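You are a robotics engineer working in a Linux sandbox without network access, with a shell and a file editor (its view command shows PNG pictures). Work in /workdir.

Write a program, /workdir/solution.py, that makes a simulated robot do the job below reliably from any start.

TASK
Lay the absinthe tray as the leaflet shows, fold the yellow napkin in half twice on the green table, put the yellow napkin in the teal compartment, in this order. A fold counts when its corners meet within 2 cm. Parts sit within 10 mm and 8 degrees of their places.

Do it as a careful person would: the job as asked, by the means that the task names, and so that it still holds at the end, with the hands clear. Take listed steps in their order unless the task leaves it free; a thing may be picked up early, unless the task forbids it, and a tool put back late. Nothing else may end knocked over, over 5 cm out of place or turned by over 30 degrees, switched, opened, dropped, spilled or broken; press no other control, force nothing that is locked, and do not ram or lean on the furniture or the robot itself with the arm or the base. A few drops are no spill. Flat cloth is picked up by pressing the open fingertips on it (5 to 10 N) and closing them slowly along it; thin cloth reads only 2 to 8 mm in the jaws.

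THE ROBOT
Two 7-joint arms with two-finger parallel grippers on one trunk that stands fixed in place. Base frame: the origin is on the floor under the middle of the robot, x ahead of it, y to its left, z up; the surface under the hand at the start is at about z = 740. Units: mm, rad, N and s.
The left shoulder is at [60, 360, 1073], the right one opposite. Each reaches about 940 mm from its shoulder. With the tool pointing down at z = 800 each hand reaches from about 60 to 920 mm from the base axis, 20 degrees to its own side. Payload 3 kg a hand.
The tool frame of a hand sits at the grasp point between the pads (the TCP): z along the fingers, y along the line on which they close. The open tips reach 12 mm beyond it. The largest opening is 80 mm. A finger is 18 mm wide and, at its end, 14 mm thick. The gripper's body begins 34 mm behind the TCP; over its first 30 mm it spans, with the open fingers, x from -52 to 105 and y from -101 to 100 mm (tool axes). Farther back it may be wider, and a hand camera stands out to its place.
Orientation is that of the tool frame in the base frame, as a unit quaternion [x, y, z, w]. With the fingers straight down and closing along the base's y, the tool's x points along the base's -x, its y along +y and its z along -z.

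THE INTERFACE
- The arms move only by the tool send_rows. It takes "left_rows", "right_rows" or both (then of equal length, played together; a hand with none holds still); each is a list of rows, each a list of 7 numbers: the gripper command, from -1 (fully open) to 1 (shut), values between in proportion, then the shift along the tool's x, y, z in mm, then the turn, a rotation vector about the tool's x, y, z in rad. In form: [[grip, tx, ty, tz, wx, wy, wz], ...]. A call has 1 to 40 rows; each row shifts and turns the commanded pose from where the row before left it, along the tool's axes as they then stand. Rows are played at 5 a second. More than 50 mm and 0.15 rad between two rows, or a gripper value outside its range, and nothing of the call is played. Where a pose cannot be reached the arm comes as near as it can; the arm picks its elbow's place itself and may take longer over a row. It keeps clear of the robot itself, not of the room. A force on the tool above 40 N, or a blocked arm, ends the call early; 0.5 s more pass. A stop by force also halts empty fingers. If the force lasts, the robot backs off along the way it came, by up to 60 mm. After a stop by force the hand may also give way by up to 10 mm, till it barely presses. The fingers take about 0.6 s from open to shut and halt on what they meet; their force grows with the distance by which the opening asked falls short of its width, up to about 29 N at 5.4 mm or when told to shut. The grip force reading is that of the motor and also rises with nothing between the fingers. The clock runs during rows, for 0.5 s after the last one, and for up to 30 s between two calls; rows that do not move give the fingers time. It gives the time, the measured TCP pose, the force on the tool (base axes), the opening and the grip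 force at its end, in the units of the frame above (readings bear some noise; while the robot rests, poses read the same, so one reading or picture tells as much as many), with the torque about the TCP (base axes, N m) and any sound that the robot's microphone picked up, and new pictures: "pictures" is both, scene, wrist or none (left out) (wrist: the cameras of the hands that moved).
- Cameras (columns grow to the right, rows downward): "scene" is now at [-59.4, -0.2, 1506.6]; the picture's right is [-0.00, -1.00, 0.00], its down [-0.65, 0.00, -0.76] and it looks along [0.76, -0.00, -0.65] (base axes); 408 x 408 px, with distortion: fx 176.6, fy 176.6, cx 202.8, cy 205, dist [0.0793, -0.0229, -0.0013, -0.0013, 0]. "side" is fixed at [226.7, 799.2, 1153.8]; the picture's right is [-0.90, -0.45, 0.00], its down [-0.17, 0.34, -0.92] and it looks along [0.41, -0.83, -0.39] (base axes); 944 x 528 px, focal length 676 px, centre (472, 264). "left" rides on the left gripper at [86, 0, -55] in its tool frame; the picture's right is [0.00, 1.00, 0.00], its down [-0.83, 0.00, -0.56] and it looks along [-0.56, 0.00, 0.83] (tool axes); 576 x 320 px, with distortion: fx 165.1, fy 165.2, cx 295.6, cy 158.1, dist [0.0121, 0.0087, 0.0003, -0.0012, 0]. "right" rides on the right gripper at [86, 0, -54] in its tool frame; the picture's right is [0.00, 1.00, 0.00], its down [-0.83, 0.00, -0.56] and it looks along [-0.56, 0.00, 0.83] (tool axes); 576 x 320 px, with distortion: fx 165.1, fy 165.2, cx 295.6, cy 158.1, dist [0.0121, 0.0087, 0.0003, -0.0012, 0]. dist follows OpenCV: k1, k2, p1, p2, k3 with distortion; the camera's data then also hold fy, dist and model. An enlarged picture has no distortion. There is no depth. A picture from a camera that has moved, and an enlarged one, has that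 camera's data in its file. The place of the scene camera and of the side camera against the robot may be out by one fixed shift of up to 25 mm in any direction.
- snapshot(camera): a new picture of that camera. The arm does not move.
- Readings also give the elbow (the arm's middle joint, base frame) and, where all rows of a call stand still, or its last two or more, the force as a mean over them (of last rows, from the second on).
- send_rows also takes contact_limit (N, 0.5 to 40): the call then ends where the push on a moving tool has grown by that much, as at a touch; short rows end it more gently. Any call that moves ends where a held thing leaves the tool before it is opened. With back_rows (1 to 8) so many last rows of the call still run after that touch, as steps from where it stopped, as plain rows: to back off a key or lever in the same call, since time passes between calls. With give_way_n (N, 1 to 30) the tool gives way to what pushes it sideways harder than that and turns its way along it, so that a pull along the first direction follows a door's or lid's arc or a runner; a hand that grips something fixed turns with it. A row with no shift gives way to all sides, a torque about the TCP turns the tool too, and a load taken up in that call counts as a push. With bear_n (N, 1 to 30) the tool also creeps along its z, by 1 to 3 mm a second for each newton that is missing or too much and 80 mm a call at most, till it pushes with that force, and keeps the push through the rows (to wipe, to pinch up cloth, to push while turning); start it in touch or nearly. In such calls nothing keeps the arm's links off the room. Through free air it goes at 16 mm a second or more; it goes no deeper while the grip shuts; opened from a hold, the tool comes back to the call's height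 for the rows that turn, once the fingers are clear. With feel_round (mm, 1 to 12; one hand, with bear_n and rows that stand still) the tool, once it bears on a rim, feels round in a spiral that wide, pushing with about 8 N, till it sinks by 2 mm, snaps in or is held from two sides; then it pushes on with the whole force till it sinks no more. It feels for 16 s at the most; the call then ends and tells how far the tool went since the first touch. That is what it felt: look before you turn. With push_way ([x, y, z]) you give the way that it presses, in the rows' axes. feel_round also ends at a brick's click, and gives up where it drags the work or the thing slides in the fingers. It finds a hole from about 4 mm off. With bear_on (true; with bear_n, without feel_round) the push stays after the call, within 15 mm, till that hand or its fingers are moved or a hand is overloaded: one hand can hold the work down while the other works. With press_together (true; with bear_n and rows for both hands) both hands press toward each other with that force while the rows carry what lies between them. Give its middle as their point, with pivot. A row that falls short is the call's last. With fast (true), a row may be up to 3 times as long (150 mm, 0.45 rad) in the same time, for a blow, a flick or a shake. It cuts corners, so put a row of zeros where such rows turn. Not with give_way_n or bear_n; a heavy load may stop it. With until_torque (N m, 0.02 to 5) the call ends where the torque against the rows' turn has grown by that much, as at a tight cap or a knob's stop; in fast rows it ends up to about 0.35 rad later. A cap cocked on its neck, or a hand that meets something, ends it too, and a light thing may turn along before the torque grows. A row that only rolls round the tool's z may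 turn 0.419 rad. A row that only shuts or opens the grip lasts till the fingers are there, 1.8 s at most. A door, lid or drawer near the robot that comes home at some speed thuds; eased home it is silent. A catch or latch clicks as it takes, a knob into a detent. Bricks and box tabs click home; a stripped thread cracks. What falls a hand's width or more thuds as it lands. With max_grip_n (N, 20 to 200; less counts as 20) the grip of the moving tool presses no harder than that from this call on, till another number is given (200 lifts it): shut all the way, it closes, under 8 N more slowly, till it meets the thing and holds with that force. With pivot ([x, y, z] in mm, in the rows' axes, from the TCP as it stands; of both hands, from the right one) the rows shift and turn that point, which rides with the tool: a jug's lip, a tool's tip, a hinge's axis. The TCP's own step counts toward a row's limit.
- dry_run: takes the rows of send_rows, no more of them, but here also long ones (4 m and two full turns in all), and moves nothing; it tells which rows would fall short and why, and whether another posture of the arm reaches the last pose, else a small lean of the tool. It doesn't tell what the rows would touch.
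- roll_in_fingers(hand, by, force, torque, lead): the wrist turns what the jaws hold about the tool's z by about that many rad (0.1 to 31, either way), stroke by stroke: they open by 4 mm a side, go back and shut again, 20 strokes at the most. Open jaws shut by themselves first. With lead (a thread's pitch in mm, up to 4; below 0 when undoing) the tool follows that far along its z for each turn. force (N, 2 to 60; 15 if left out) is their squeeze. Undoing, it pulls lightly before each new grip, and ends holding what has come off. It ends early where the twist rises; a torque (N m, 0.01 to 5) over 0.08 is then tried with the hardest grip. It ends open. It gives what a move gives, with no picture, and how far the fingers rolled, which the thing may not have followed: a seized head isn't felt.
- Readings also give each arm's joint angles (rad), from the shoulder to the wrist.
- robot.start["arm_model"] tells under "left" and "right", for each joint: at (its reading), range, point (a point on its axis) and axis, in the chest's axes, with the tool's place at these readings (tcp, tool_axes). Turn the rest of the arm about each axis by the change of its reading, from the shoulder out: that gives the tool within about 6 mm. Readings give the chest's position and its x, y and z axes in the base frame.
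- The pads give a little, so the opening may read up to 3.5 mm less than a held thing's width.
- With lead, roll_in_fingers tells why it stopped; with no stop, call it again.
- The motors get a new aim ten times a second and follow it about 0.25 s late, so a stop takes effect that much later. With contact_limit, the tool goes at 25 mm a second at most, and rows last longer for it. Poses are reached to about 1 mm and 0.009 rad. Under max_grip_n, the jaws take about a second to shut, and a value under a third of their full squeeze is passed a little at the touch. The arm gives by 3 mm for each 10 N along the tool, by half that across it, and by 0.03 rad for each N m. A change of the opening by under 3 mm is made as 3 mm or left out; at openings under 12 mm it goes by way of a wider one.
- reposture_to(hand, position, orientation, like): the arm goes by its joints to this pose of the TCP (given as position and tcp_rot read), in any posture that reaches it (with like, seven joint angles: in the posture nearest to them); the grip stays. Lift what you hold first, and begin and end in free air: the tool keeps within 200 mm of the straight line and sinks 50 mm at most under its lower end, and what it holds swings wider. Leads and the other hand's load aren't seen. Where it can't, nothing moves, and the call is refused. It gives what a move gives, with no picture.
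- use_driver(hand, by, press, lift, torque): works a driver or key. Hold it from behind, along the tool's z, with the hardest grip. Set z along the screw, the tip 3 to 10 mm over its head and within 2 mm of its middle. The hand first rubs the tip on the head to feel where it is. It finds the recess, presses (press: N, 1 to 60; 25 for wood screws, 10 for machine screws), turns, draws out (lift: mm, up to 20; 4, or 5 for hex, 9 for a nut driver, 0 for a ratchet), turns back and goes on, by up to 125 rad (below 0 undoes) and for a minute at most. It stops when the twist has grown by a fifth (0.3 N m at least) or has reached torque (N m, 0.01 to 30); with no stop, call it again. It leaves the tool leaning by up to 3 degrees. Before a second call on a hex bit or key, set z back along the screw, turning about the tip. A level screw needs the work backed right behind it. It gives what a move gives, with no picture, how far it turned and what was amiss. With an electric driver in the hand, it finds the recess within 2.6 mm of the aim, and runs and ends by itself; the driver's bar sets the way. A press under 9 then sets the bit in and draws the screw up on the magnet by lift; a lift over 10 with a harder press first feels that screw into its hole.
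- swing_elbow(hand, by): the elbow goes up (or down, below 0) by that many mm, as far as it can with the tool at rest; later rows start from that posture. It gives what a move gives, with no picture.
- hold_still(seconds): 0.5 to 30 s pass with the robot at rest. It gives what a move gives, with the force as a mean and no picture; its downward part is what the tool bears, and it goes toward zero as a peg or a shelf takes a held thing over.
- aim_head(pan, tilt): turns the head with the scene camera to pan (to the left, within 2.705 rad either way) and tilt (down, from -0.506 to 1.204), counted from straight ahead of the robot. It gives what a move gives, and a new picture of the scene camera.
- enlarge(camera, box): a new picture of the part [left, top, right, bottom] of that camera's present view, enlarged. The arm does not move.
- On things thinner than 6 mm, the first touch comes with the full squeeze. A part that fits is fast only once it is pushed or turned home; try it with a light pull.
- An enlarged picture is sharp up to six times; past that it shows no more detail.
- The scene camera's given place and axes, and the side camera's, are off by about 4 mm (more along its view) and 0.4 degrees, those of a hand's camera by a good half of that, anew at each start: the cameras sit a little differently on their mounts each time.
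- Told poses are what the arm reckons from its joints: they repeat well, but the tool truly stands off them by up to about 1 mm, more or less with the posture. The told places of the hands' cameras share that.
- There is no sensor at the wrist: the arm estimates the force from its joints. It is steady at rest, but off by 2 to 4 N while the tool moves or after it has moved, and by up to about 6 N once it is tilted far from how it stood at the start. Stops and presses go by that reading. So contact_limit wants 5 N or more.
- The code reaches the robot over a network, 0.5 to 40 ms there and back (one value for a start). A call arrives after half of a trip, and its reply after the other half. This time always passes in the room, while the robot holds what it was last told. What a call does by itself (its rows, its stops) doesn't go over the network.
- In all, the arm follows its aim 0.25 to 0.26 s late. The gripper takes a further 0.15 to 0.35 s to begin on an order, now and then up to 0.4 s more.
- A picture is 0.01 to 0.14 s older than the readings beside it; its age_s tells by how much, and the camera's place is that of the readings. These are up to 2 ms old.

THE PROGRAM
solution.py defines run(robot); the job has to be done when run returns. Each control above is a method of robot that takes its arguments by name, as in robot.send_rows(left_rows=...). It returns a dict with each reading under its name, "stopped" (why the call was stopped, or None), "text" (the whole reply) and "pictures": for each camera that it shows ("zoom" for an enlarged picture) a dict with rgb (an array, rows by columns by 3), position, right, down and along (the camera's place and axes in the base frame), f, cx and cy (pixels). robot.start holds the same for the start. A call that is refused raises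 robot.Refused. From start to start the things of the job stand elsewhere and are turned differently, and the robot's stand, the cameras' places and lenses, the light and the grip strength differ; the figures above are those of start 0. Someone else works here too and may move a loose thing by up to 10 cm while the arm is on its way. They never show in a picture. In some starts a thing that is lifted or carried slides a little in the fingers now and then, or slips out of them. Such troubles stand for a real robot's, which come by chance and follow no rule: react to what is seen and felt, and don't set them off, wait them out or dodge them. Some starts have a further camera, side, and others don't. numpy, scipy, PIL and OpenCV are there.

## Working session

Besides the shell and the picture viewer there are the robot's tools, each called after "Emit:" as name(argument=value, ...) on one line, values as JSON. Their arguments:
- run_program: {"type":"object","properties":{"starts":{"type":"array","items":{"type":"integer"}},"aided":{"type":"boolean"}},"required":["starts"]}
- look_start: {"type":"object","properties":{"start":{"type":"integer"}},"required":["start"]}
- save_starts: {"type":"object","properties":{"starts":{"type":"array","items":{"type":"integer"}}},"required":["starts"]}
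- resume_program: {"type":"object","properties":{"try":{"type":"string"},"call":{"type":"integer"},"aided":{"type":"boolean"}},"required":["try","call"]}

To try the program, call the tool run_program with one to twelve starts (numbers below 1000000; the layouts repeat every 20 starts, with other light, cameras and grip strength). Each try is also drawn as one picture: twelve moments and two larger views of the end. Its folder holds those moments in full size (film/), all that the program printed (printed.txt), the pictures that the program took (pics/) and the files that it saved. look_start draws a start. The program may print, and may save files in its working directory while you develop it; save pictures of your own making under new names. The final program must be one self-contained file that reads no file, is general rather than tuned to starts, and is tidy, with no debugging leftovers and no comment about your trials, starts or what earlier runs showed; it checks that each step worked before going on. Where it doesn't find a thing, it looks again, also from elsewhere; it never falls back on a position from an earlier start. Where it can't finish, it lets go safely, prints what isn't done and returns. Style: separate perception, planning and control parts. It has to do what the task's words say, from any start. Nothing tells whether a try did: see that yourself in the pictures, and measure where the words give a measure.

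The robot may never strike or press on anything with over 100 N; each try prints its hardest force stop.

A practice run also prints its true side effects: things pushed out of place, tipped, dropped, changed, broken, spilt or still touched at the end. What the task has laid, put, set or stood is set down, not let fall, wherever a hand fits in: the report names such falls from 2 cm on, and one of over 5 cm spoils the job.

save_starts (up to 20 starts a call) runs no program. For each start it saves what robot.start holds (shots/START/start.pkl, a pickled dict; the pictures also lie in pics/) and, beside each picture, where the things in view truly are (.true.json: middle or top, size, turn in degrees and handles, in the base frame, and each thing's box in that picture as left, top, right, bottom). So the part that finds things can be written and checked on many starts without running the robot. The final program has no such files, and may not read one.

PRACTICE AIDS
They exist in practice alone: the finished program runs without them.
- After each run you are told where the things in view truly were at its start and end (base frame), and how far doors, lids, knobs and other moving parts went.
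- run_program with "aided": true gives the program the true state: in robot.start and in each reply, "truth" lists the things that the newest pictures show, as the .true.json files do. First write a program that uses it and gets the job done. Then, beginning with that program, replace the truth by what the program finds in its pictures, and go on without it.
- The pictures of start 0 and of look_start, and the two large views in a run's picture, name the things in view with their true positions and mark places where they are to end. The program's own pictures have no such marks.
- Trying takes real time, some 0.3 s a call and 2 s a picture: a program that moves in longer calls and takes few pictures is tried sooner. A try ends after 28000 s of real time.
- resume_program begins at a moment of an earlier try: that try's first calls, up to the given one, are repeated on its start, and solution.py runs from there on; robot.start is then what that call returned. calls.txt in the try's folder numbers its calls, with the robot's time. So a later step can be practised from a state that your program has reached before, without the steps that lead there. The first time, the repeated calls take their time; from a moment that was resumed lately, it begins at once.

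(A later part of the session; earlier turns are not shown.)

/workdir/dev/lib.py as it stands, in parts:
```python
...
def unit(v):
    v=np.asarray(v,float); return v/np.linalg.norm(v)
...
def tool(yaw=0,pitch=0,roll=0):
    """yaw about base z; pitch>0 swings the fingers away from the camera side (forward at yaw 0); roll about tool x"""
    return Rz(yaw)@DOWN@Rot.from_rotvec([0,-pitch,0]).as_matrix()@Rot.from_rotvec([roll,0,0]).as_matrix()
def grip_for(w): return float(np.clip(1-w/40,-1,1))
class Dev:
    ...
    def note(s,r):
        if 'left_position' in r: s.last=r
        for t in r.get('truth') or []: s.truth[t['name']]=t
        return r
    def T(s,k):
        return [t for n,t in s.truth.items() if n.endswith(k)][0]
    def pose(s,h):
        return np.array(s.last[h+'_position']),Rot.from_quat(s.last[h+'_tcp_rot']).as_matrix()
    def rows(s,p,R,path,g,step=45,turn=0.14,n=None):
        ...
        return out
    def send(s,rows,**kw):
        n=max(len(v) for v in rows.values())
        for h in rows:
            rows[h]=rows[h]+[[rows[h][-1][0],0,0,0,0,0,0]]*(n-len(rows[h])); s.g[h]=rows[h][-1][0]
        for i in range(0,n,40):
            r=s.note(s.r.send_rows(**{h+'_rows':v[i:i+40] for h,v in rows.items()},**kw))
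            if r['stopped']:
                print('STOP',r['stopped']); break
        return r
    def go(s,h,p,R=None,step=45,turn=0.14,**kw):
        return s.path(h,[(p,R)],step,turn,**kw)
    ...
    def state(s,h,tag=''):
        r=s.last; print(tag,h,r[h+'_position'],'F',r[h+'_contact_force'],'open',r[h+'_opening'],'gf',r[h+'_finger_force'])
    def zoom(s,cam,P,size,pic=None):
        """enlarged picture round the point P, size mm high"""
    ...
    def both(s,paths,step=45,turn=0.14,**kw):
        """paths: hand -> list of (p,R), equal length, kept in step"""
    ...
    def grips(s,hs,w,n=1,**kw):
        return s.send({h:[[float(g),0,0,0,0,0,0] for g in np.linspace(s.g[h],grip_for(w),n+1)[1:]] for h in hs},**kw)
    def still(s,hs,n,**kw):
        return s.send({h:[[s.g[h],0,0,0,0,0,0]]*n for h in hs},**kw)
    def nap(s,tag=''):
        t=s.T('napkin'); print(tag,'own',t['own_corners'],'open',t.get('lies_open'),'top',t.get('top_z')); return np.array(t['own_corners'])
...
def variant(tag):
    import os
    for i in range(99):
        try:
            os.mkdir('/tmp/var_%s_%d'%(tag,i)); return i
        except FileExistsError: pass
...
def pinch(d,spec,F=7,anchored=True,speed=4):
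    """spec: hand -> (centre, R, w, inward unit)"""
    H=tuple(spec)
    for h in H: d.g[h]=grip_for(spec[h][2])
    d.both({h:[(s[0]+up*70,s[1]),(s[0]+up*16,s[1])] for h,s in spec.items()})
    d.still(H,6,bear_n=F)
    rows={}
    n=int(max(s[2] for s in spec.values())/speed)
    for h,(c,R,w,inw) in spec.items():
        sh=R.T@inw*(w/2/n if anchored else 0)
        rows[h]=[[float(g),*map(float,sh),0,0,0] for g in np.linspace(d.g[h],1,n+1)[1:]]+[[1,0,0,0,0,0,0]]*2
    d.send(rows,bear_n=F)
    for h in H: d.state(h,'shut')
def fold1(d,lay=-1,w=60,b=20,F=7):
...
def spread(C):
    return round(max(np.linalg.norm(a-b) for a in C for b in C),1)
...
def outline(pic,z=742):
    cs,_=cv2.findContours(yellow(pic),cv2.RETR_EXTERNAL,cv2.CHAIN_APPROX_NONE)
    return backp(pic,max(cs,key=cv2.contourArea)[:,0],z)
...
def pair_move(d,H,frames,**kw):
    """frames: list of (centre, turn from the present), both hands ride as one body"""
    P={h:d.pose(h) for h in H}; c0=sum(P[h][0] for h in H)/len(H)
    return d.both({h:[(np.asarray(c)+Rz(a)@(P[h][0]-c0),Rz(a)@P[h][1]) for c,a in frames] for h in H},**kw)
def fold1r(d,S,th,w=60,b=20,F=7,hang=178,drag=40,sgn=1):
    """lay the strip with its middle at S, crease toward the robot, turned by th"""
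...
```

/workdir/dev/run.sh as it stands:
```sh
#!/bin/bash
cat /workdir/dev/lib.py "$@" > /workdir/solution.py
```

Emit:
run_program(starts=[19,39,59,79], aided=true)

```text
start 19: the program ran to its end; ended at 29 s after 13 calls; force stops 0; side effects: none; picture: runs/014_start19/film.png
truly, at the start (base frame, mm): walnut serving tray middle [637.0, -381.0, 751.0], turned -22.0 degrees; corked water carafe middle [810.0, 212.0, 794.0], turned 175.0 degrees; green-rimmed saucer middle [526.0, 243.0, 749.0], turned -25.0 degrees; absinthe glass middle [634.0, 485.0, 803.0], turned 75.0 degrees; slotted spoon middle [543.0, 376.0, 760.0], turned 177.0 degrees; sugar cube middle [776.0, 412.0, 748.0], turned 60.0 degrees; yellow napkin middle [616.0, 4.0, 740.0], its own corners [[453.0, 154.0, 741.0], [466.0, -148.0, 741.0], [770.0, -141.0, 741.0], [756.0, 162.0, 741.0]], 100% lying open; green table top [770.0, 0.0, 740.0], turned -90.0 degrees; teal compartment top [612.0, -442.0, 746.0], turned -22.0 degrees; spoon rest middle [562.0, 375.0, 749.0], turned -93.0 degrees; leaflet middle [983.0, -56.0, 873.0], turned -81.0 degrees
truly, at the end (base frame, mm): walnut serving tray middle [637.0, -381.0, 751.0], turned -22.0 degrees; corked water carafe middle [810.0, 212.0, 794.0], turned 175.0 degrees; green-rimmed saucer middle [526.0, 243.0, 749.0], turned -25.0 degrees; absinthe glass middle [634.0, 485.0, 803.0], turned 75.0 degrees; slotted spoon middle [543.0, 376.0, 760.0], turned 177.0 degrees; sugar cube middle [776.0, 412.0, 748.0], turned 60.0 degrees; yellow napkin middle [701.0, 112.0, 749.0], its own corners [[582.0, 206.0, 741.0], [773.0, -17.0, 741.0], [779.0, -14.0, 741.0], [599.0, 218.0, 741.0]], 34% lying open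; green table top [770.0, 0.0, 740.0], turned -90.0 degrees; teal compartment top [612.0, -442.0, 746.0], turned -22.0 degrees; spoon rest middle [562.0, 375.0, 749.0], turned -93.0 degrees
var 3
STOP stopped in row 14 (left hand): the held thing left the tool; the commanded pose is now the measured one
shut left [606.8, 137.7, 754.3] F [-2.0, -0.3, -0.6] open 3.7 gf 0.0
shut right [618.5, -124.0, 754.3] F [-0.8, 0.2, 0.7] open 4.8 gf 0.0
f1 own [[582.0, 206.0, 741.0], [773.0, -17.0, 741.0], [779.0, -14.0, 741.0], [599.0, 218.0, 741.0]] open 0.34 top 774.0

start 39: the program ran to its end; ended at 30 s after 13 calls; force stops 0; side effects: none; picture: runs/014_start39/film.png
truly, at the start (base frame, mm): walnut serving tray middle [637.0, -380.0, 751.0], turned -22.0 degrees; corked water carafe middle [810.0, 212.0, 794.0], turned 175.0 degrees; green-rimmed saucer middle [526.0, 243.0, 749.0], turned -25.0 degrees; absinthe glass middle [634.0, 485.0, 803.0], turned 75.0 degrees; slotted spoon middle [543.0, 376.0, 760.0], turned 177.0 degrees; sugar cube middle [776.0, 413.0, 748.0], turned 60.0 degrees; yellow napkin middle [616.0, 4.0, 740.0], its own corners [[453.0, 154.0, 741.0], [466.0, -148.0, 741.0], [770.0, -140.0, 741.0], [756.0, 162.0, 741.0]], 100% lying open; green table top [770.0, 0.0, 740.0], turned -90.0 degrees; teal compartment top [612.0, -442.0, 746.0], turned -22.0 degrees; spoon rest middle [562.0, 375.0, 749.0], turned -93.0 degrees; leaflet middle [983.0, -55.0, 873.0], turned -81.0 degrees
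truly, at the end (base frame, mm): walnut serving tray middle [637.0, -380.0, 751.0], turned -22.0 degrees; corked water carafe middle [810.0, 212.0, 794.0], turned 175.0 degrees; green-rimmed saucer middle [526.0, 243.0, 749.0], turned -25.0 degrees; absinthe glass middle [634.0, 485.0, 803.0], turned 75.0 degrees; slotted spoon middle [543.0, 376.0, 760.0], turned 177.0 degrees; sugar cube middle [776.0, 413.0, 748.0], turned 60.0 degrees; yellow napkin middle [703.0, -73.0, 750.0], its own corners [[823.0, 29.0, 741.0], [632.0, -191.0, 741.0], [634.0, -192.0, 750.0], [819.0, 27.0, 742.0]], 31% lying open; green table top [770.0, 0.0, 740.0], turned -90.0 degrees; teal compartment top [612.0, -442.0, 746.0], turned -22.0 degrees; spoon rest middle [562.0, 375.0, 749.0], turned -93.0 degrees
var 2
shut left [605.3, 137.6, 753.7] F [0.3, -0.9, 7.4] open 2.2 gf 23.4
shut right [618.8, -124.7, 753.1] F [0.1, 1.4, 6.6] open 2.2 gf 23.6
f1 own [[823.0, 29.0, 741.0], [632.0, -191.0, 741.0], [634.0, -192.0, 750.0], [819.0, 27.0, 742.0]] open 0.31 top 776.0

start 59: the program ran to its end; ended at 35 s after 13 calls; force stops 0; side effects: none; picture: runs/014_start59/film.png
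truly, at the start (base frame, mm): walnut serving tray middle [637.0, -381.0, 751.0], turned -22.0 degrees; corked water carafe middle [810.0, 212.0, 794.0], turned 175.0 degrees; green-rimmed saucer middle [526.0, 243.0, 749.0], turned -25.0 degrees; absinthe glass middle [634.0, 485.0, 803.0], turned 75.0 degrees; slotted spoon middle [543.0, 376.0, 760.0], turned 177.0 degrees; sugar cube middle [776.0, 412.0, 748.0], turned 60.0 degrees; yellow napkin middle [616.0, 4.0, 740.0], its own corners [[453.0, 154.0, 741.0], [466.0, -148.0, 741.0], [770.0, -141.0, 741.0], [756.0, 162.0, 741.0]], 100% lying open; green table top [770.0, 0.0, 740.0], turned -90.0 degrees; teal compartment top [612.0, -442.0, 746.0], turned -22.0 degrees; spoon rest middle [562.0, 375.0, 749.0], turned -93.0 degrees
truly, at the end (base frame, mm): walnut serving tray middle [637.0, -381.0, 751.0], turned -22.0 degrees; corked water carafe middle [810.0, 212.0, 794.0], turned 175.0 degrees; green-rimmed saucer middle [526.0, 243.0, 749.0], turned -25.0 degrees; absinthe glass middle [634.0, 485.0, 803.0], turned 75.0 degrees; slotted spoon middle [543.0, 376.0, 760.0], turned 177.0 degrees; sugar cube middle [776.0, 412.0, 748.0], turned 60.0 degrees; yellow napkin middle [597.0, -2.0, 742.0], its own corners [[755.0, 64.0, 741.0], [546.0, -154.0, 741.0], [547.0, -161.0, 742.0], [750.0, 62.0, 742.0]], 54% lying open; green table top [770.0, 0.0, 740.0], turned -90.0 degrees; teal compartment top [612.0, -442.0, 746.0], turned -22.0 degrees; spoon rest middle [562.0, 375.0, 749.0], turned -93.0 degrees
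var 0
shut left [605.9, 136.4, 753.9] F [-1.0, 1.2, 7.2] open 2.1 gf 27.9
shut right [619.0, -124.2, 753.6] F [1.4, 0.0, 7.1] open 2.2 gf 19.8
f1 own [[755.0, 64.0, 741.0], [546.0, -154.0, 741.0], [547.0, -161.0, 742.0], [750.0, 62.0, 742.0]] open 0.54 top 759.0

start 79: the program ran to its end; ended at 33 s after 13 calls; force stops 0; side effects: none; picture: runs/014_start79/film.png
truly, at the start (base frame, mm): walnut serving tray middle [637.0, -381.0, 751.0], turned -22.0 degrees; corked water carafe middle [810.0, 212.0, 794.0], turned 175.0 degrees; green-rimmed saucer middle [526.0, 243.0, 749.0], turned -25.0 degrees; absinthe glass middle [634.0, 485.0, 803.0], turned 75.0 degrees; slotted spoon middle [543.0, 376.0, 760.0], turned 177.0 degrees; sugar cube middle [776.0, 412.0, 748.0], turned 60.0 degrees; yellow napkin middle [616.0, 4.0, 740.0], its own corners [[453.0, 154.0, 741.0], [466.0, -148.0, 741.0], [770.0, -141.0, 741.0], [756.0, 162.0, 741.0]], 100% lying open; green table top [770.0, 0.0, 740.0], turned -90.0 degrees; teal compartment top [612.0, -442.0, 746.0], turned -22.0 degrees; spoon rest middle [562.0, 375.0, 749.0], turned -93.0 degrees
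truly, at the end (base frame, mm): walnut serving tray middle [637.0, -381.0, 751.0], turned -22.0 degrees; corked water carafe middle [810.0, 212.0, 794.0], turned 175.0 degrees; green-rimmed saucer middle [526.0, 243.0, 749.0], turned -25.0 degrees; absinthe glass middle [634.0, 485.0, 803.0], turned 75.0 degrees; slotted spoon middle [543.0, 376.0, 760.0], turned 177.0 degrees; sugar cube middle [776.0, 412.0, 748.0], turned 60.0 degrees; yellow napkin middle [600.0, 0.0, 742.0], its own corners [[536.0, 159.0, 741.0], [755.0, -51.0, 741.0], [758.0, -50.0, 742.0], [536.0, 155.0, 742.0]], 54% lying open; green table top [770.0, 0.0, 740.0], turned -90.0 degrees; teal compartment top [612.0, -442.0, 746.0], turned -22.0 degrees; spoon rest middle [562.0, 375.0, 749.0], turned -93.0 degrees
var 1
shut left [606.3, 137.7, 753.7] F [1.7, 0.8, 7.3] open 2.4 gf 4.6
shut right [618.1, -124.3, 753.7] F [-2.1, 0.3, 5.7] open 2.4 gf 9.8
f1 own [[536.0, 159.0, 741.0], [755.0, -51.0, 741.0], [758.0, -50.0, 742.0], [536.0, 155.0, 742.0]] open 0.54 top 759.0
```

```bash
cd /workdir; SL=1 PACK=1 ASP=1 dev/mont.py 014_ 4 408; cat runs/014_start39/calls.txt runs/014_start59/calls.txt | tr '\n' ';'
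```

```text
(1632, 408)
1 0.1 s enlarge;2 3.1 s send_rows;3 4.6 s send_rows;4 6.3 s send_rows;5 13.6 s send_rows;6 15.9 s send_rows;7 19.1 s send_rows;8 20.2 s send_rows;9 21.2 s send_rows;10 22.5 s send_rows;11 25.6 s send_rows;12 29.6 s send_rows;13 29.6 s enlarge;1 0.1 s enlarge;2 3.1 s send_rows;3 4.6 s send_rows;4 6.3 s send_rows;5 16.6 s send_rows;6 18.9 s send_rows;7 22.1 s send_rows;8 23.2 s send_rows;9 27.6 s send_rows;10 29.1 s send_rows;11 30.8 s send_rows;12 34.7 s send_rows;13 34.7 s enlarge;
```

View /tmp/m.png

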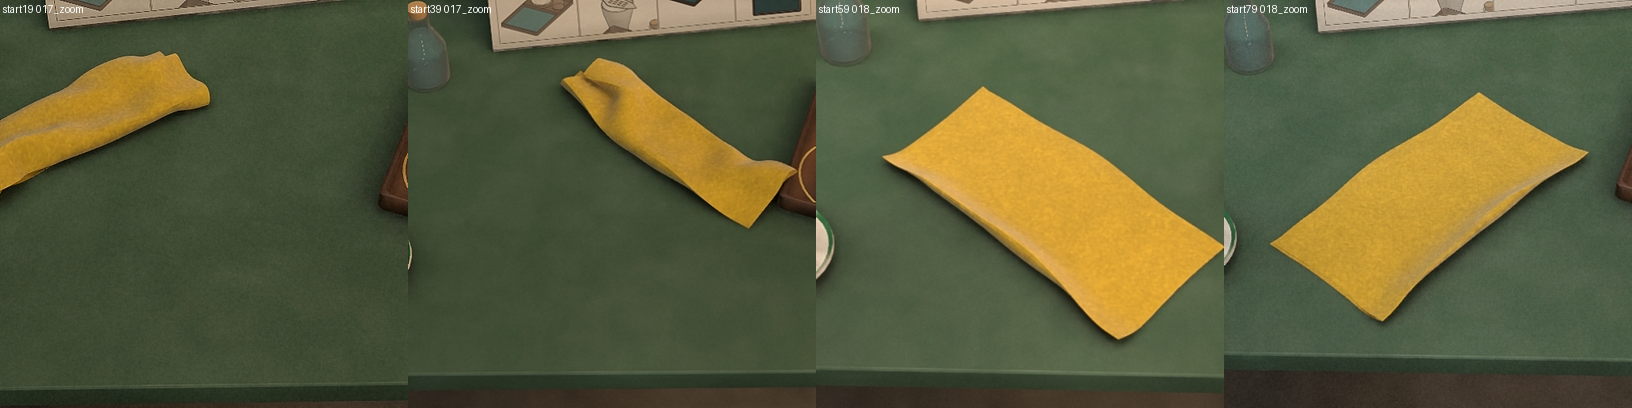

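```bash
cd /workdir; python - <<'E'
s=open('dev/lib.py').read()
s=s.replace("""        for i in range(0,n,40):
            r=s.note(s.r.send_rows(**{h+'_rows':v[i:i+40] for h,v in rows.items()},**kw))
            if r['stopped']:
                print('STOP',r['stopped']); break
        return r
""","""        goal={}
        for h,v in rows.items():
            p,R=s.pose(h)
            for w in v: p=p+R@w[1:4]; R=R@Rot.from_rotvec(w[4:]).as_matrix()
            goal[h]=p
        for i in range(0,n,40):
            r=s.note(s.r.send_rows(**{h+'_rows':v[i:i+40] for h,v in rows.items()},**kw))
            if r['stopped']:
                print('STOP',r['stopped'][:90]); break
        if not kw and not r['stopped']:
            for h in goal:
                if np.linalg.norm(goal[h]-s.pose(h)[0])>4: print('SHORT',h,np.round(goal[h]-s.pose(h)[0]),r['text'][:300])
        return r
""")
open('dev/lib.py','w').write(s)
E
cat > dev/e11.py <<'E'
def fold2(d,near=8,far=18,F=10,w=60,po=15,pc=10,lay=1,look=True,hang=147):
    H=('left','right')
    C=d.nap('f1'); NL,NR,FR,FL=C
    c=unit(NL+FL-NR-FR); c[2]=0; l=np.cross(up,c); M=C.mean(0); M[2]=741   # l: open edge -> crease
    ho,hc=('right','left') if l[1]>0 else ('left','right')
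    yo=math.atan2(l[1],l[0]); yc=math.atan2(-l[1],-l[0])
    d.g['left']=d.g['right']=grip_for(w)
    d.go(ho,M+up*130+l*30,tool(yo))
    O=outline(d.zoom(ho,M+l*70,260))-M; s=O[abs(O@c)<35]@l
    a,b=np.median(s[s<70]),np.median(s[s>70]); print('edges %.1f %.1f'%(a,b))
    Ro=tool(yo,math.radians(po)); Rc=tool(yc,math.radians(pc))
    co=M+l*(a+near); cc=M+l*(min(b,a+155)-far)
    d.both({ho:[(co+up*80-l*30,Ro),(co+up*60,Ro)],hc:[(cc+up*150+l*100,Rc),(cc+up*60,Rc)]})
    d.both({ho:[(co+up*18,Ro)],hc:[(cc+up*18,Rc)]},step=25)
    d.still(H,6,bear_n=F); d.state(ho); d.state(hc)
    if look: d.zoom(ho,co,55)
    n=int(w/4); d.grips(H,0,n,bear_n=F); d.still(H,4); d.state(ho,'shut'); d.state(hc,'shut')
    if look: d.zoom(ho,co,55); d.zoom(hc,cc,55)
    m=sum(d.pose(h)[0] for h in H)/2; u=-c*lay
    pair_move(d,H,[(m+up*hang-u*80,0)],step=15); d.state(ho,'up'); d.state(hc,'up')
    if look:
        for h in(ho,hc): d.zoom(h,d.pose(h)[0]-up*60,200)
    pair_move(d,H,[(m+up*97-u*10,0),(m+up*8+u*110,0)],step=15)
    d.grips(H,30,2)
    pair_move(d,H,[(m+up*60+u*110,0)])
    d.both({'left':[([500,330,1000],tool(0))],'right':[([500,-330,1000],tool(0))]})
    d.zoom('scene',m+u*35-up*12,260); C=d.nap('f2'); print('SPREAD',spread(C))
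def run(robot):
    d=Dev(robot); d.zoom('scene',[650,0,740],380)
    fold2(d,**[dict(near=8,F=8),dict(near=22,F=14),dict(near=12,F=14)][variant('e11')])
E
rm -rf /tmp/var_e11*; dev/run.sh dev/e11.py
```

```text
(no output)
```

Emit:
resume_program(try="014_start59", call=13, aided=true)

```text
start 59: the program ran to its end; ended at 74 s after 22 calls; force stops 0; side effects: none; picture: runs/015_start59/film.png
truly, at the start (base frame, mm): walnut serving tray middle [637.0, -381.0, 751.0], turned -22.0 degrees; corked water carafe middle [810.0, 212.0, 794.0], turned 175.0 degrees; green-rimmed saucer middle [526.0, 243.0, 749.0], turned -25.0 degrees; absinthe glass middle [634.0, 485.0, 803.0], turned 75.0 degrees; slotted spoon middle [543.0, 376.0, 760.0], turned 177.0 degrees; sugar cube middle [776.0, 412.0, 748.0], turned 60.0 degrees; yellow napkin middle [616.0, 4.0, 740.0], its own corners [[453.0, 154.0, 741.0], [466.0, -148.0, 741.0], [770.0, -141.0, 741.0], [756.0, 162.0, 741.0]], 100% lying open; green table top [770.0, 0.0, 740.0], turned -90.0 degrees; teal compartment top [612.0, -442.0, 746.0], turned -22.0 degrees; spoon rest middle [562.0, 375.0, 749.0], turned -93.0 degrees
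truly, at the end (base frame, mm): walnut serving tray middle [637.0, -381.0, 751.0], turned -22.0 degrees; corked water carafe middle [810.0, 212.0, 794.0], turned 175.0 degrees; green-rimmed saucer middle [526.0, 243.0, 749.0], turned -25.0 degrees; absinthe glass middle [634.0, 485.0, 803.0], turned 75.0 degrees; slotted spoon middle [543.0, 376.0, 760.0], turned 177.0 degrees; sugar cube middle [776.0, 412.0, 748.0], turned 60.0 degrees; yellow napkin middle [543.0, -18.0, 749.0], its own corners [[637.0, 47.0, 741.0], [553.0, 16.0, 741.0], [641.0, -47.0, 741.0], [639.0, -18.0, 741.0]], 32% lying open; green table top [770.0, 0.0, 740.0], turned -90.0 degrees; teal compartment top [612.0, -442.0, 746.0], turned -22.0 degrees; spoon rest middle [562.0, 375.0, 749.0], turned -93.0 degrees
f1 own [[755.0, 64.0, 741.0], [546.0, -154.0, 741.0], [547.0, -161.0, 742.0], [750.0, 62.0, 742.0]] open 0.54 top 759.0
edges -10.4 156.2
 right [649.8, -47.4, 753.9] F [-0.8, -3.5, 7.4] open 60.4 gf 1.2
 left [560.0, 38.0, 755.4] F [0.2, 2.1, 7.4] open 60.1 gf 0.0
STOP stopped in row 14 (left hand): the held thing left the tool; the commanded pose is now the
shut right [649.8, -47.0, 753.9] F [0.7, -0.7, -0.7] open 1.8 gf 39.7
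shut left [560.3, 38.8, 756.0] F [1.2, -0.1, 1.7] open 2.2 gf 40.4
up right [705.3, 11.6, 899.5] F [0.0, -2.2, 0.1] open 1.8 gf 39.3
up left [614.2, 96.6, 902.8] F [2.3, 0.6, -2.6] open 2.2 gf 39.9
SHORT left [ 0. -1.  6.] time_s: 69.9
left_position: [484.4, -41.2, 812.4]
left_tcp_rot: [0.365, 0.927, -0.029, 0.086]
left_contact_force: [1.7, 0.7, -1.0]
left_ft_torque: [-0.12, 0.34, -0.13]
left_opening: 30.3
left_finger_force: 0.0
left_joint angles: [0.581, 0.499, 0.148, 2.204, -0.272, 0.271, 0.211]
left_elbow: [240.0, 
f2 own [[637.0, 47.0, 741.0], [553.0, 16.0, 741.0], [641.0, -47.0, 741.0], [639.0, -18.0, 741.0]] open 0.32 top 779.0
SPREAD 108.2
```

Emit:
resume_program(try="014_start59", call=13, aided=true)

```text
start 59: the program ran to its end; ended at 71 s after 22 calls; force stops 0; side effects: none; picture: runs/016_start59/film.png
truly, at the start (base frame, mm): walnut serving tray middle [637.0, -381.0, 751.0], turned -22.0 degrees; corked water carafe middle [810.0, 212.0, 794.0], turned 175.0 degrees; green-rimmed saucer middle [526.0, 243.0, 749.0], turned -25.0 degrees; absinthe glass middle [634.0, 485.0, 803.0], turned 75.0 degrees; slotted spoon middle [543.0, 376.0, 760.0], turned 177.0 degrees; sugar cube middle [776.0, 412.0, 748.0], turned 60.0 degrees; yellow napkin middle [616.0, 4.0, 740.0], its own corners [[453.0, 154.0, 741.0], [466.0, -148.0, 741.0], [770.0, -141.0, 741.0], [756.0, 162.0, 741.0]], 100% lying open; green table top [770.0, 0.0, 740.0], turned -90.0 degrees; teal compartment top [612.0, -442.0, 746.0], turned -22.0 degrees; spoon rest middle [562.0, 375.0, 749.0], turned -93.0 degrees
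truly, at the end (base frame, mm): walnut serving tray middle [637.0, -381.0, 751.0], turned -22.0 degrees; corked water carafe middle [810.0, 212.0, 794.0], turned 175.0 degrees; green-rimmed saucer middle [526.0, 243.0, 749.0], turned -25.0 degrees; absinthe glass middle [634.0, 485.0, 803.0], turned 75.0 degrees; slotted spoon middle [543.0, 376.0, 760.0], turned 177.0 degrees; sugar cube middle [776.0, 412.0, 748.0], turned 60.0 degrees; yellow napkin middle [560.0, -41.0, 743.0], its own corners [[674.0, -37.0, 741.0], [659.0, -29.0, 741.0], [650.0, -36.0, 741.0], [655.0, -55.0, 743.0]], 29% lying open; green table top [770.0, 0.0, 740.0], turned -90.0 degrees; teal compartment top [612.0, -442.0, 746.0], turned -22.0 degrees; spoon rest middle [562.0, 375.0, 749.0], turned -93.0 degrees
f1 own [[755.0, 64.0, 741.0], [546.0, -154.0, 741.0], [547.0, -161.0, 742.0], [750.0, 62.0, 742.0]] open 0.54 top 759.0
edges -10.3 156.2
 right [640.5, -37.1, 755.6] F [-1.4, -3.5, 14.5] open 60.1 gf 0.0
 left [560.5, 37.7, 755.2] F [-1.7, 2.1, 15.4] open 60.1 gf 0.1
STOP stopped in row 13 (right hand): the held thing left the tool; the commanded pose is now th
shut right [640.8, -35.9, 755.9] F [-0.5, -0.2, 3.3] open 3.4 gf 40.2
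shut left [561.9, 35.9, 755.6] F [0.3, 1.7, 0.4] open 3.0 gf 40.1
up right [695.7, 22.6, 902.1] F [0.3, -0.8, -0.7] open 3.4 gf 40.3
up left [616.5, 94.2, 901.9] F [0.2, 1.9, -0.7] open 3.0 gf 40.2
f2 own [[674.0, -37.0, 741.0], [659.0, -29.0, 741.0], [650.0, -36.0, 741.0], [655.0, -55.0, 743.0]] open 0.29 top 758.0
SPREAD 26.4
```

```bash
cd /workdir; SL=2,3,4,5,6,7 dev/mont.py 015_,016_ 3 576
```

```text
(1728, 1288)
```

View /tmp/m.png

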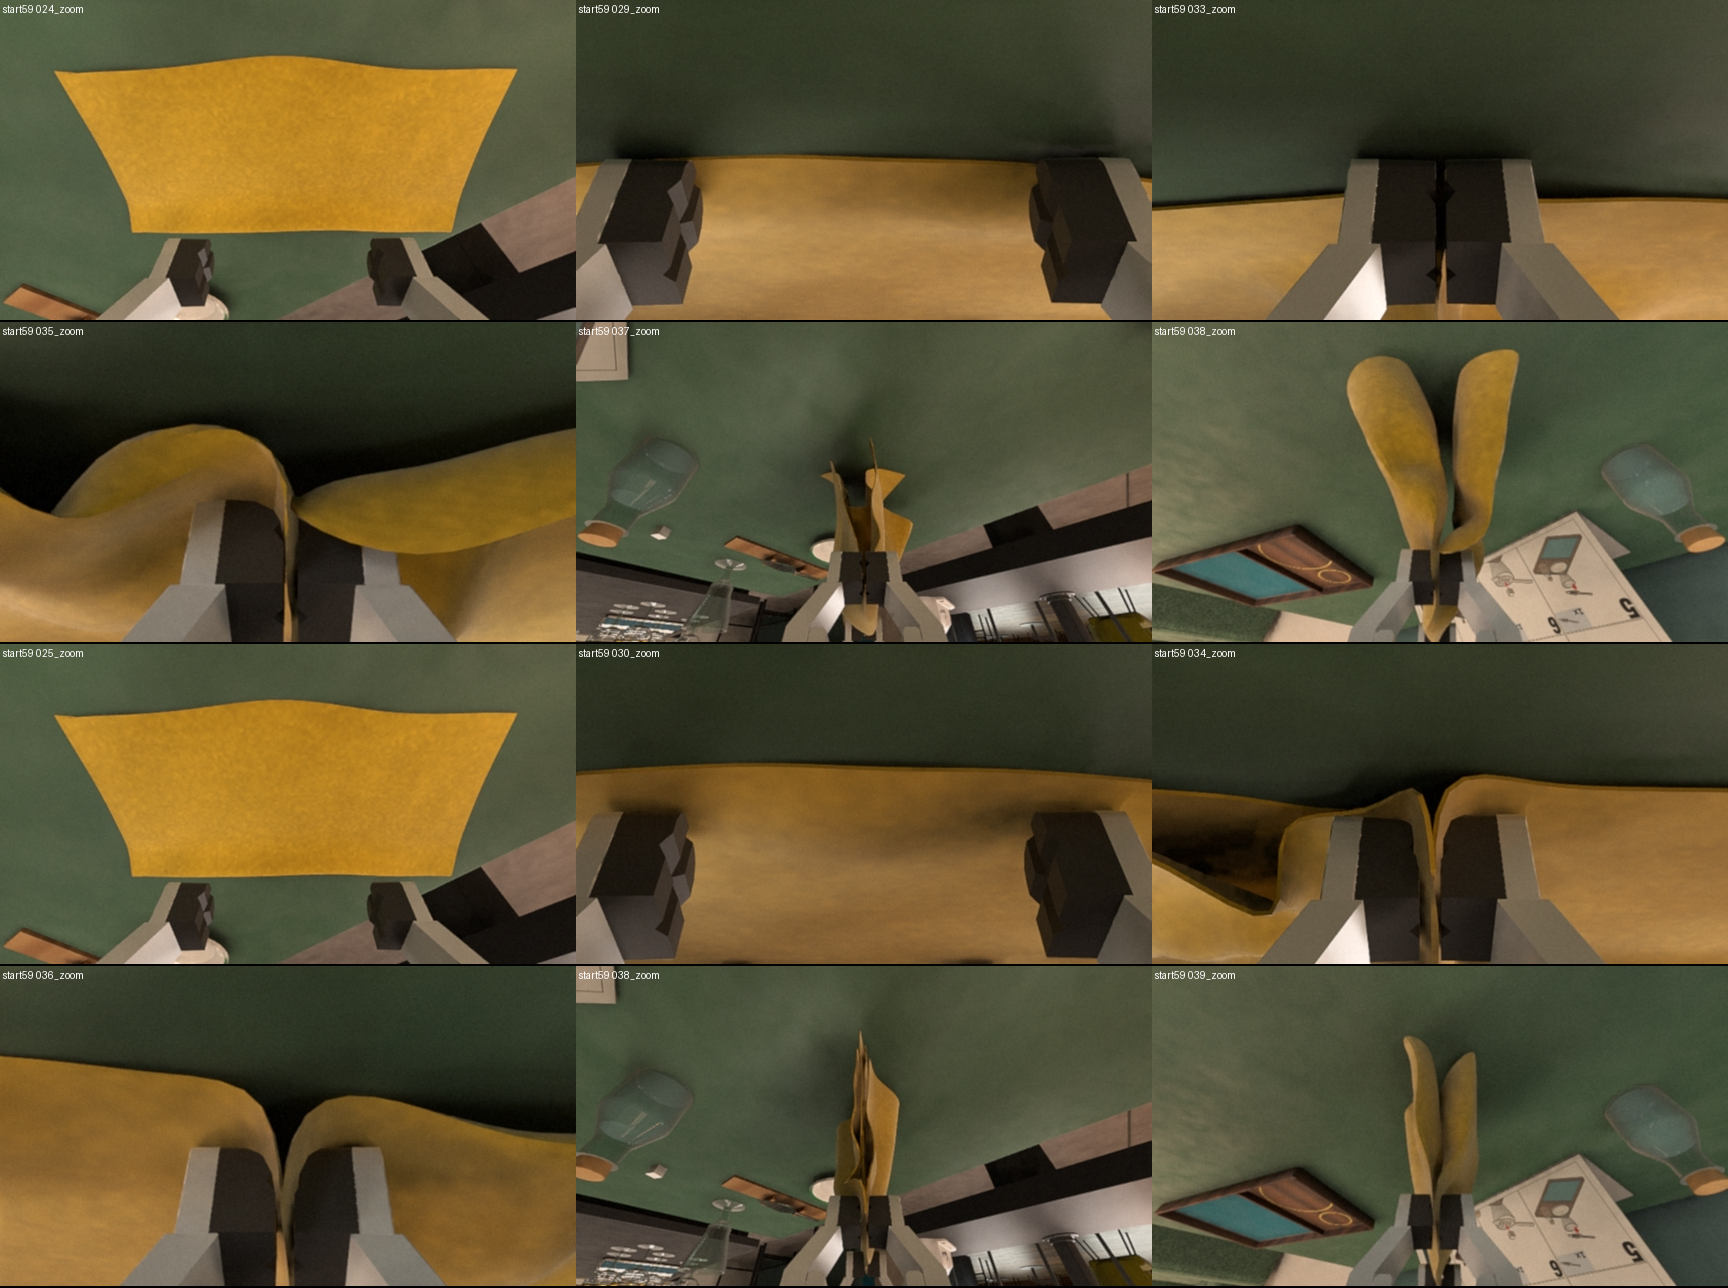

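```bash
cd /workdir; cat >> dev/lib.py <<'E'
def close_on(d,H,w,F,speed=4):
    n=int(w/speed)
    for k in range(3):
        r=d.send({h:[[float(g),0,0,0,0,0,0] for g in np.linspace(grip_for(d.last[h+'_opening']),1,n+1)[1:]] for h in H},bear_n=F,quiet=True)
        if not r['stopped']: break
        n=2
    for h in H: d.g[h]=1
    d.still(H,3)
def rel(C,o,a,b): return [(int(round((q-o)@a)),int(round((q-o)@b))) for q in C]
def corners(d):
    d.zoom('scene',[620,0,740],450); return np.array(d.T('napkin')['own_corners'])
def fold2(d,near=22,far=18,F=14,w=60,po=15,pc=10,lay=1,look=False,hang=147,speed=4,wc=None):
    H=('left','right')
    C=corners(d); NL,NR,FR,FL=C
    c=unit(NL+FL-NR-FR); c[2]=0; l=np.cross(up,c); M=C.mean(0); M[2]=741   # l: open edge -> crease
    ho,hc=('right','left') if l[1]>0 else ('left','right')
    yo=math.atan2(l[1],l[0]); yc=math.atan2(-l[1],-l[0])
    d.g[ho]=grip_for(w); d.g[hc]=grip_for(wc or w)
    d.go(ho,M+up*130+l*30,tool(yo))
    O=outline(d.zoom(ho,M+l*70,260))-M; s=O[abs(O@c)<35]@l
    a,b=np.median(s[s<70]),np.median(s[s>70]); print('f1',rel(C,M,c,l),'edges %.0f %.0f'%(a,b))
    Ro=tool(yo,math.radians(po)); Rc=tool(yc,math.radians(pc))
    co=M+l*(a+near); cc=M+l*(min(b,a+165)-far)
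    d.both({ho:[(co+up*80-l*30,Ro),(co+up*60,Ro)],hc:[(cc+up*150+l*100,Rc),(cc+up*60,Rc)]})
    d.both({ho:[(co+up*18,Ro)],hc:[(cc+up*18,Rc)]},step=25)
    d.still(H,6,bear_n=F)
    close_on(d,H,w,F,speed)
    d.zoom(ho,co,70); d.zoom(hc,cc,70)
    print('shut',d.last[ho+'_opening'],d.last[hc+'_opening'],[rel([p],q,c,l)[0] for p,q in zip(corners(d),C)])
    m=sum(d.pose(h)[0] for h in H)/2; u=-c*lay
    pair_move(d,H,[(m+up*hang-u*80,0)],step=15); o=d.last[ho+'_opening'],d.last[hc+'_opening']
    if look:
        for h in(ho,hc): d.zoom(h,d.pose(h)[0]-up*60,200)
    pair_move(d,H,[(m+up*97-u*10,0),(m+up*8+u*110,0)],step=15)
    d.grips(H,30,2)
    pair_move(d,H,[(m+up*60+u*110,0)])
    d.both({'left':[([500,330,1000],tool(0))],'right':[([500,-330,1000],tool(0))]})
    d.zoom('scene',m+u*35-up*12,260); C=np.array(d.T('napkin')['own_corners']); print('up',o,'f2',rel(C,C.mean(0),c,l),'SPREAD',spread(C))
E
python - <<'E'
s=open('/workdir/dev/lib.py').read()
s=s.replace("def send(s,rows,**kw):","def send(s,rows,quiet=False,**kw):").replace("""                print('STOP',r['stopped'][:90]); break""","""                if not quiet: print('STOP',r['stopped'][:90])
                break""").replace("r['text'][:300])","[t for t in r['text'].split('\\n') if 'short' in t or 'row' in t])")
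s=s.replace("""    d.send(rows,bear_n=F)
    for h in H: d.state(h,'shut')""","""    close_on(d,H,n*speed,F,speed)""")
open('/workdir/dev/lib.py','w').write(s)
E
cat > dev/e12.py <<'E'
def run(robot):
    d=Dev(robot); d.zoom('scene',[650,0,740],380)
    P=[dict(F=20),dict(F=20,po=5,pc=5),dict(F=27),dict(F=20,w=50),dict(F=20,w=70),dict(F=14,po=5,pc=5),dict(F=20,near=35),dict(F=20,speed=2)]
    p=P[variant('e12')]; print(p)
    front=d.T('table')['top'][0]-350
    fold1r(d,[front+175,0],math.radians(-45))
    d.both({'left':[([500,330,1000],tool(0))],'right':[([500,-330,1000],tool(0))]})
    fold2(d,**p)
E
rm -rf /tmp/var_e12*; dev/run.sh dev/e12.py
```

```text
(no output)
```

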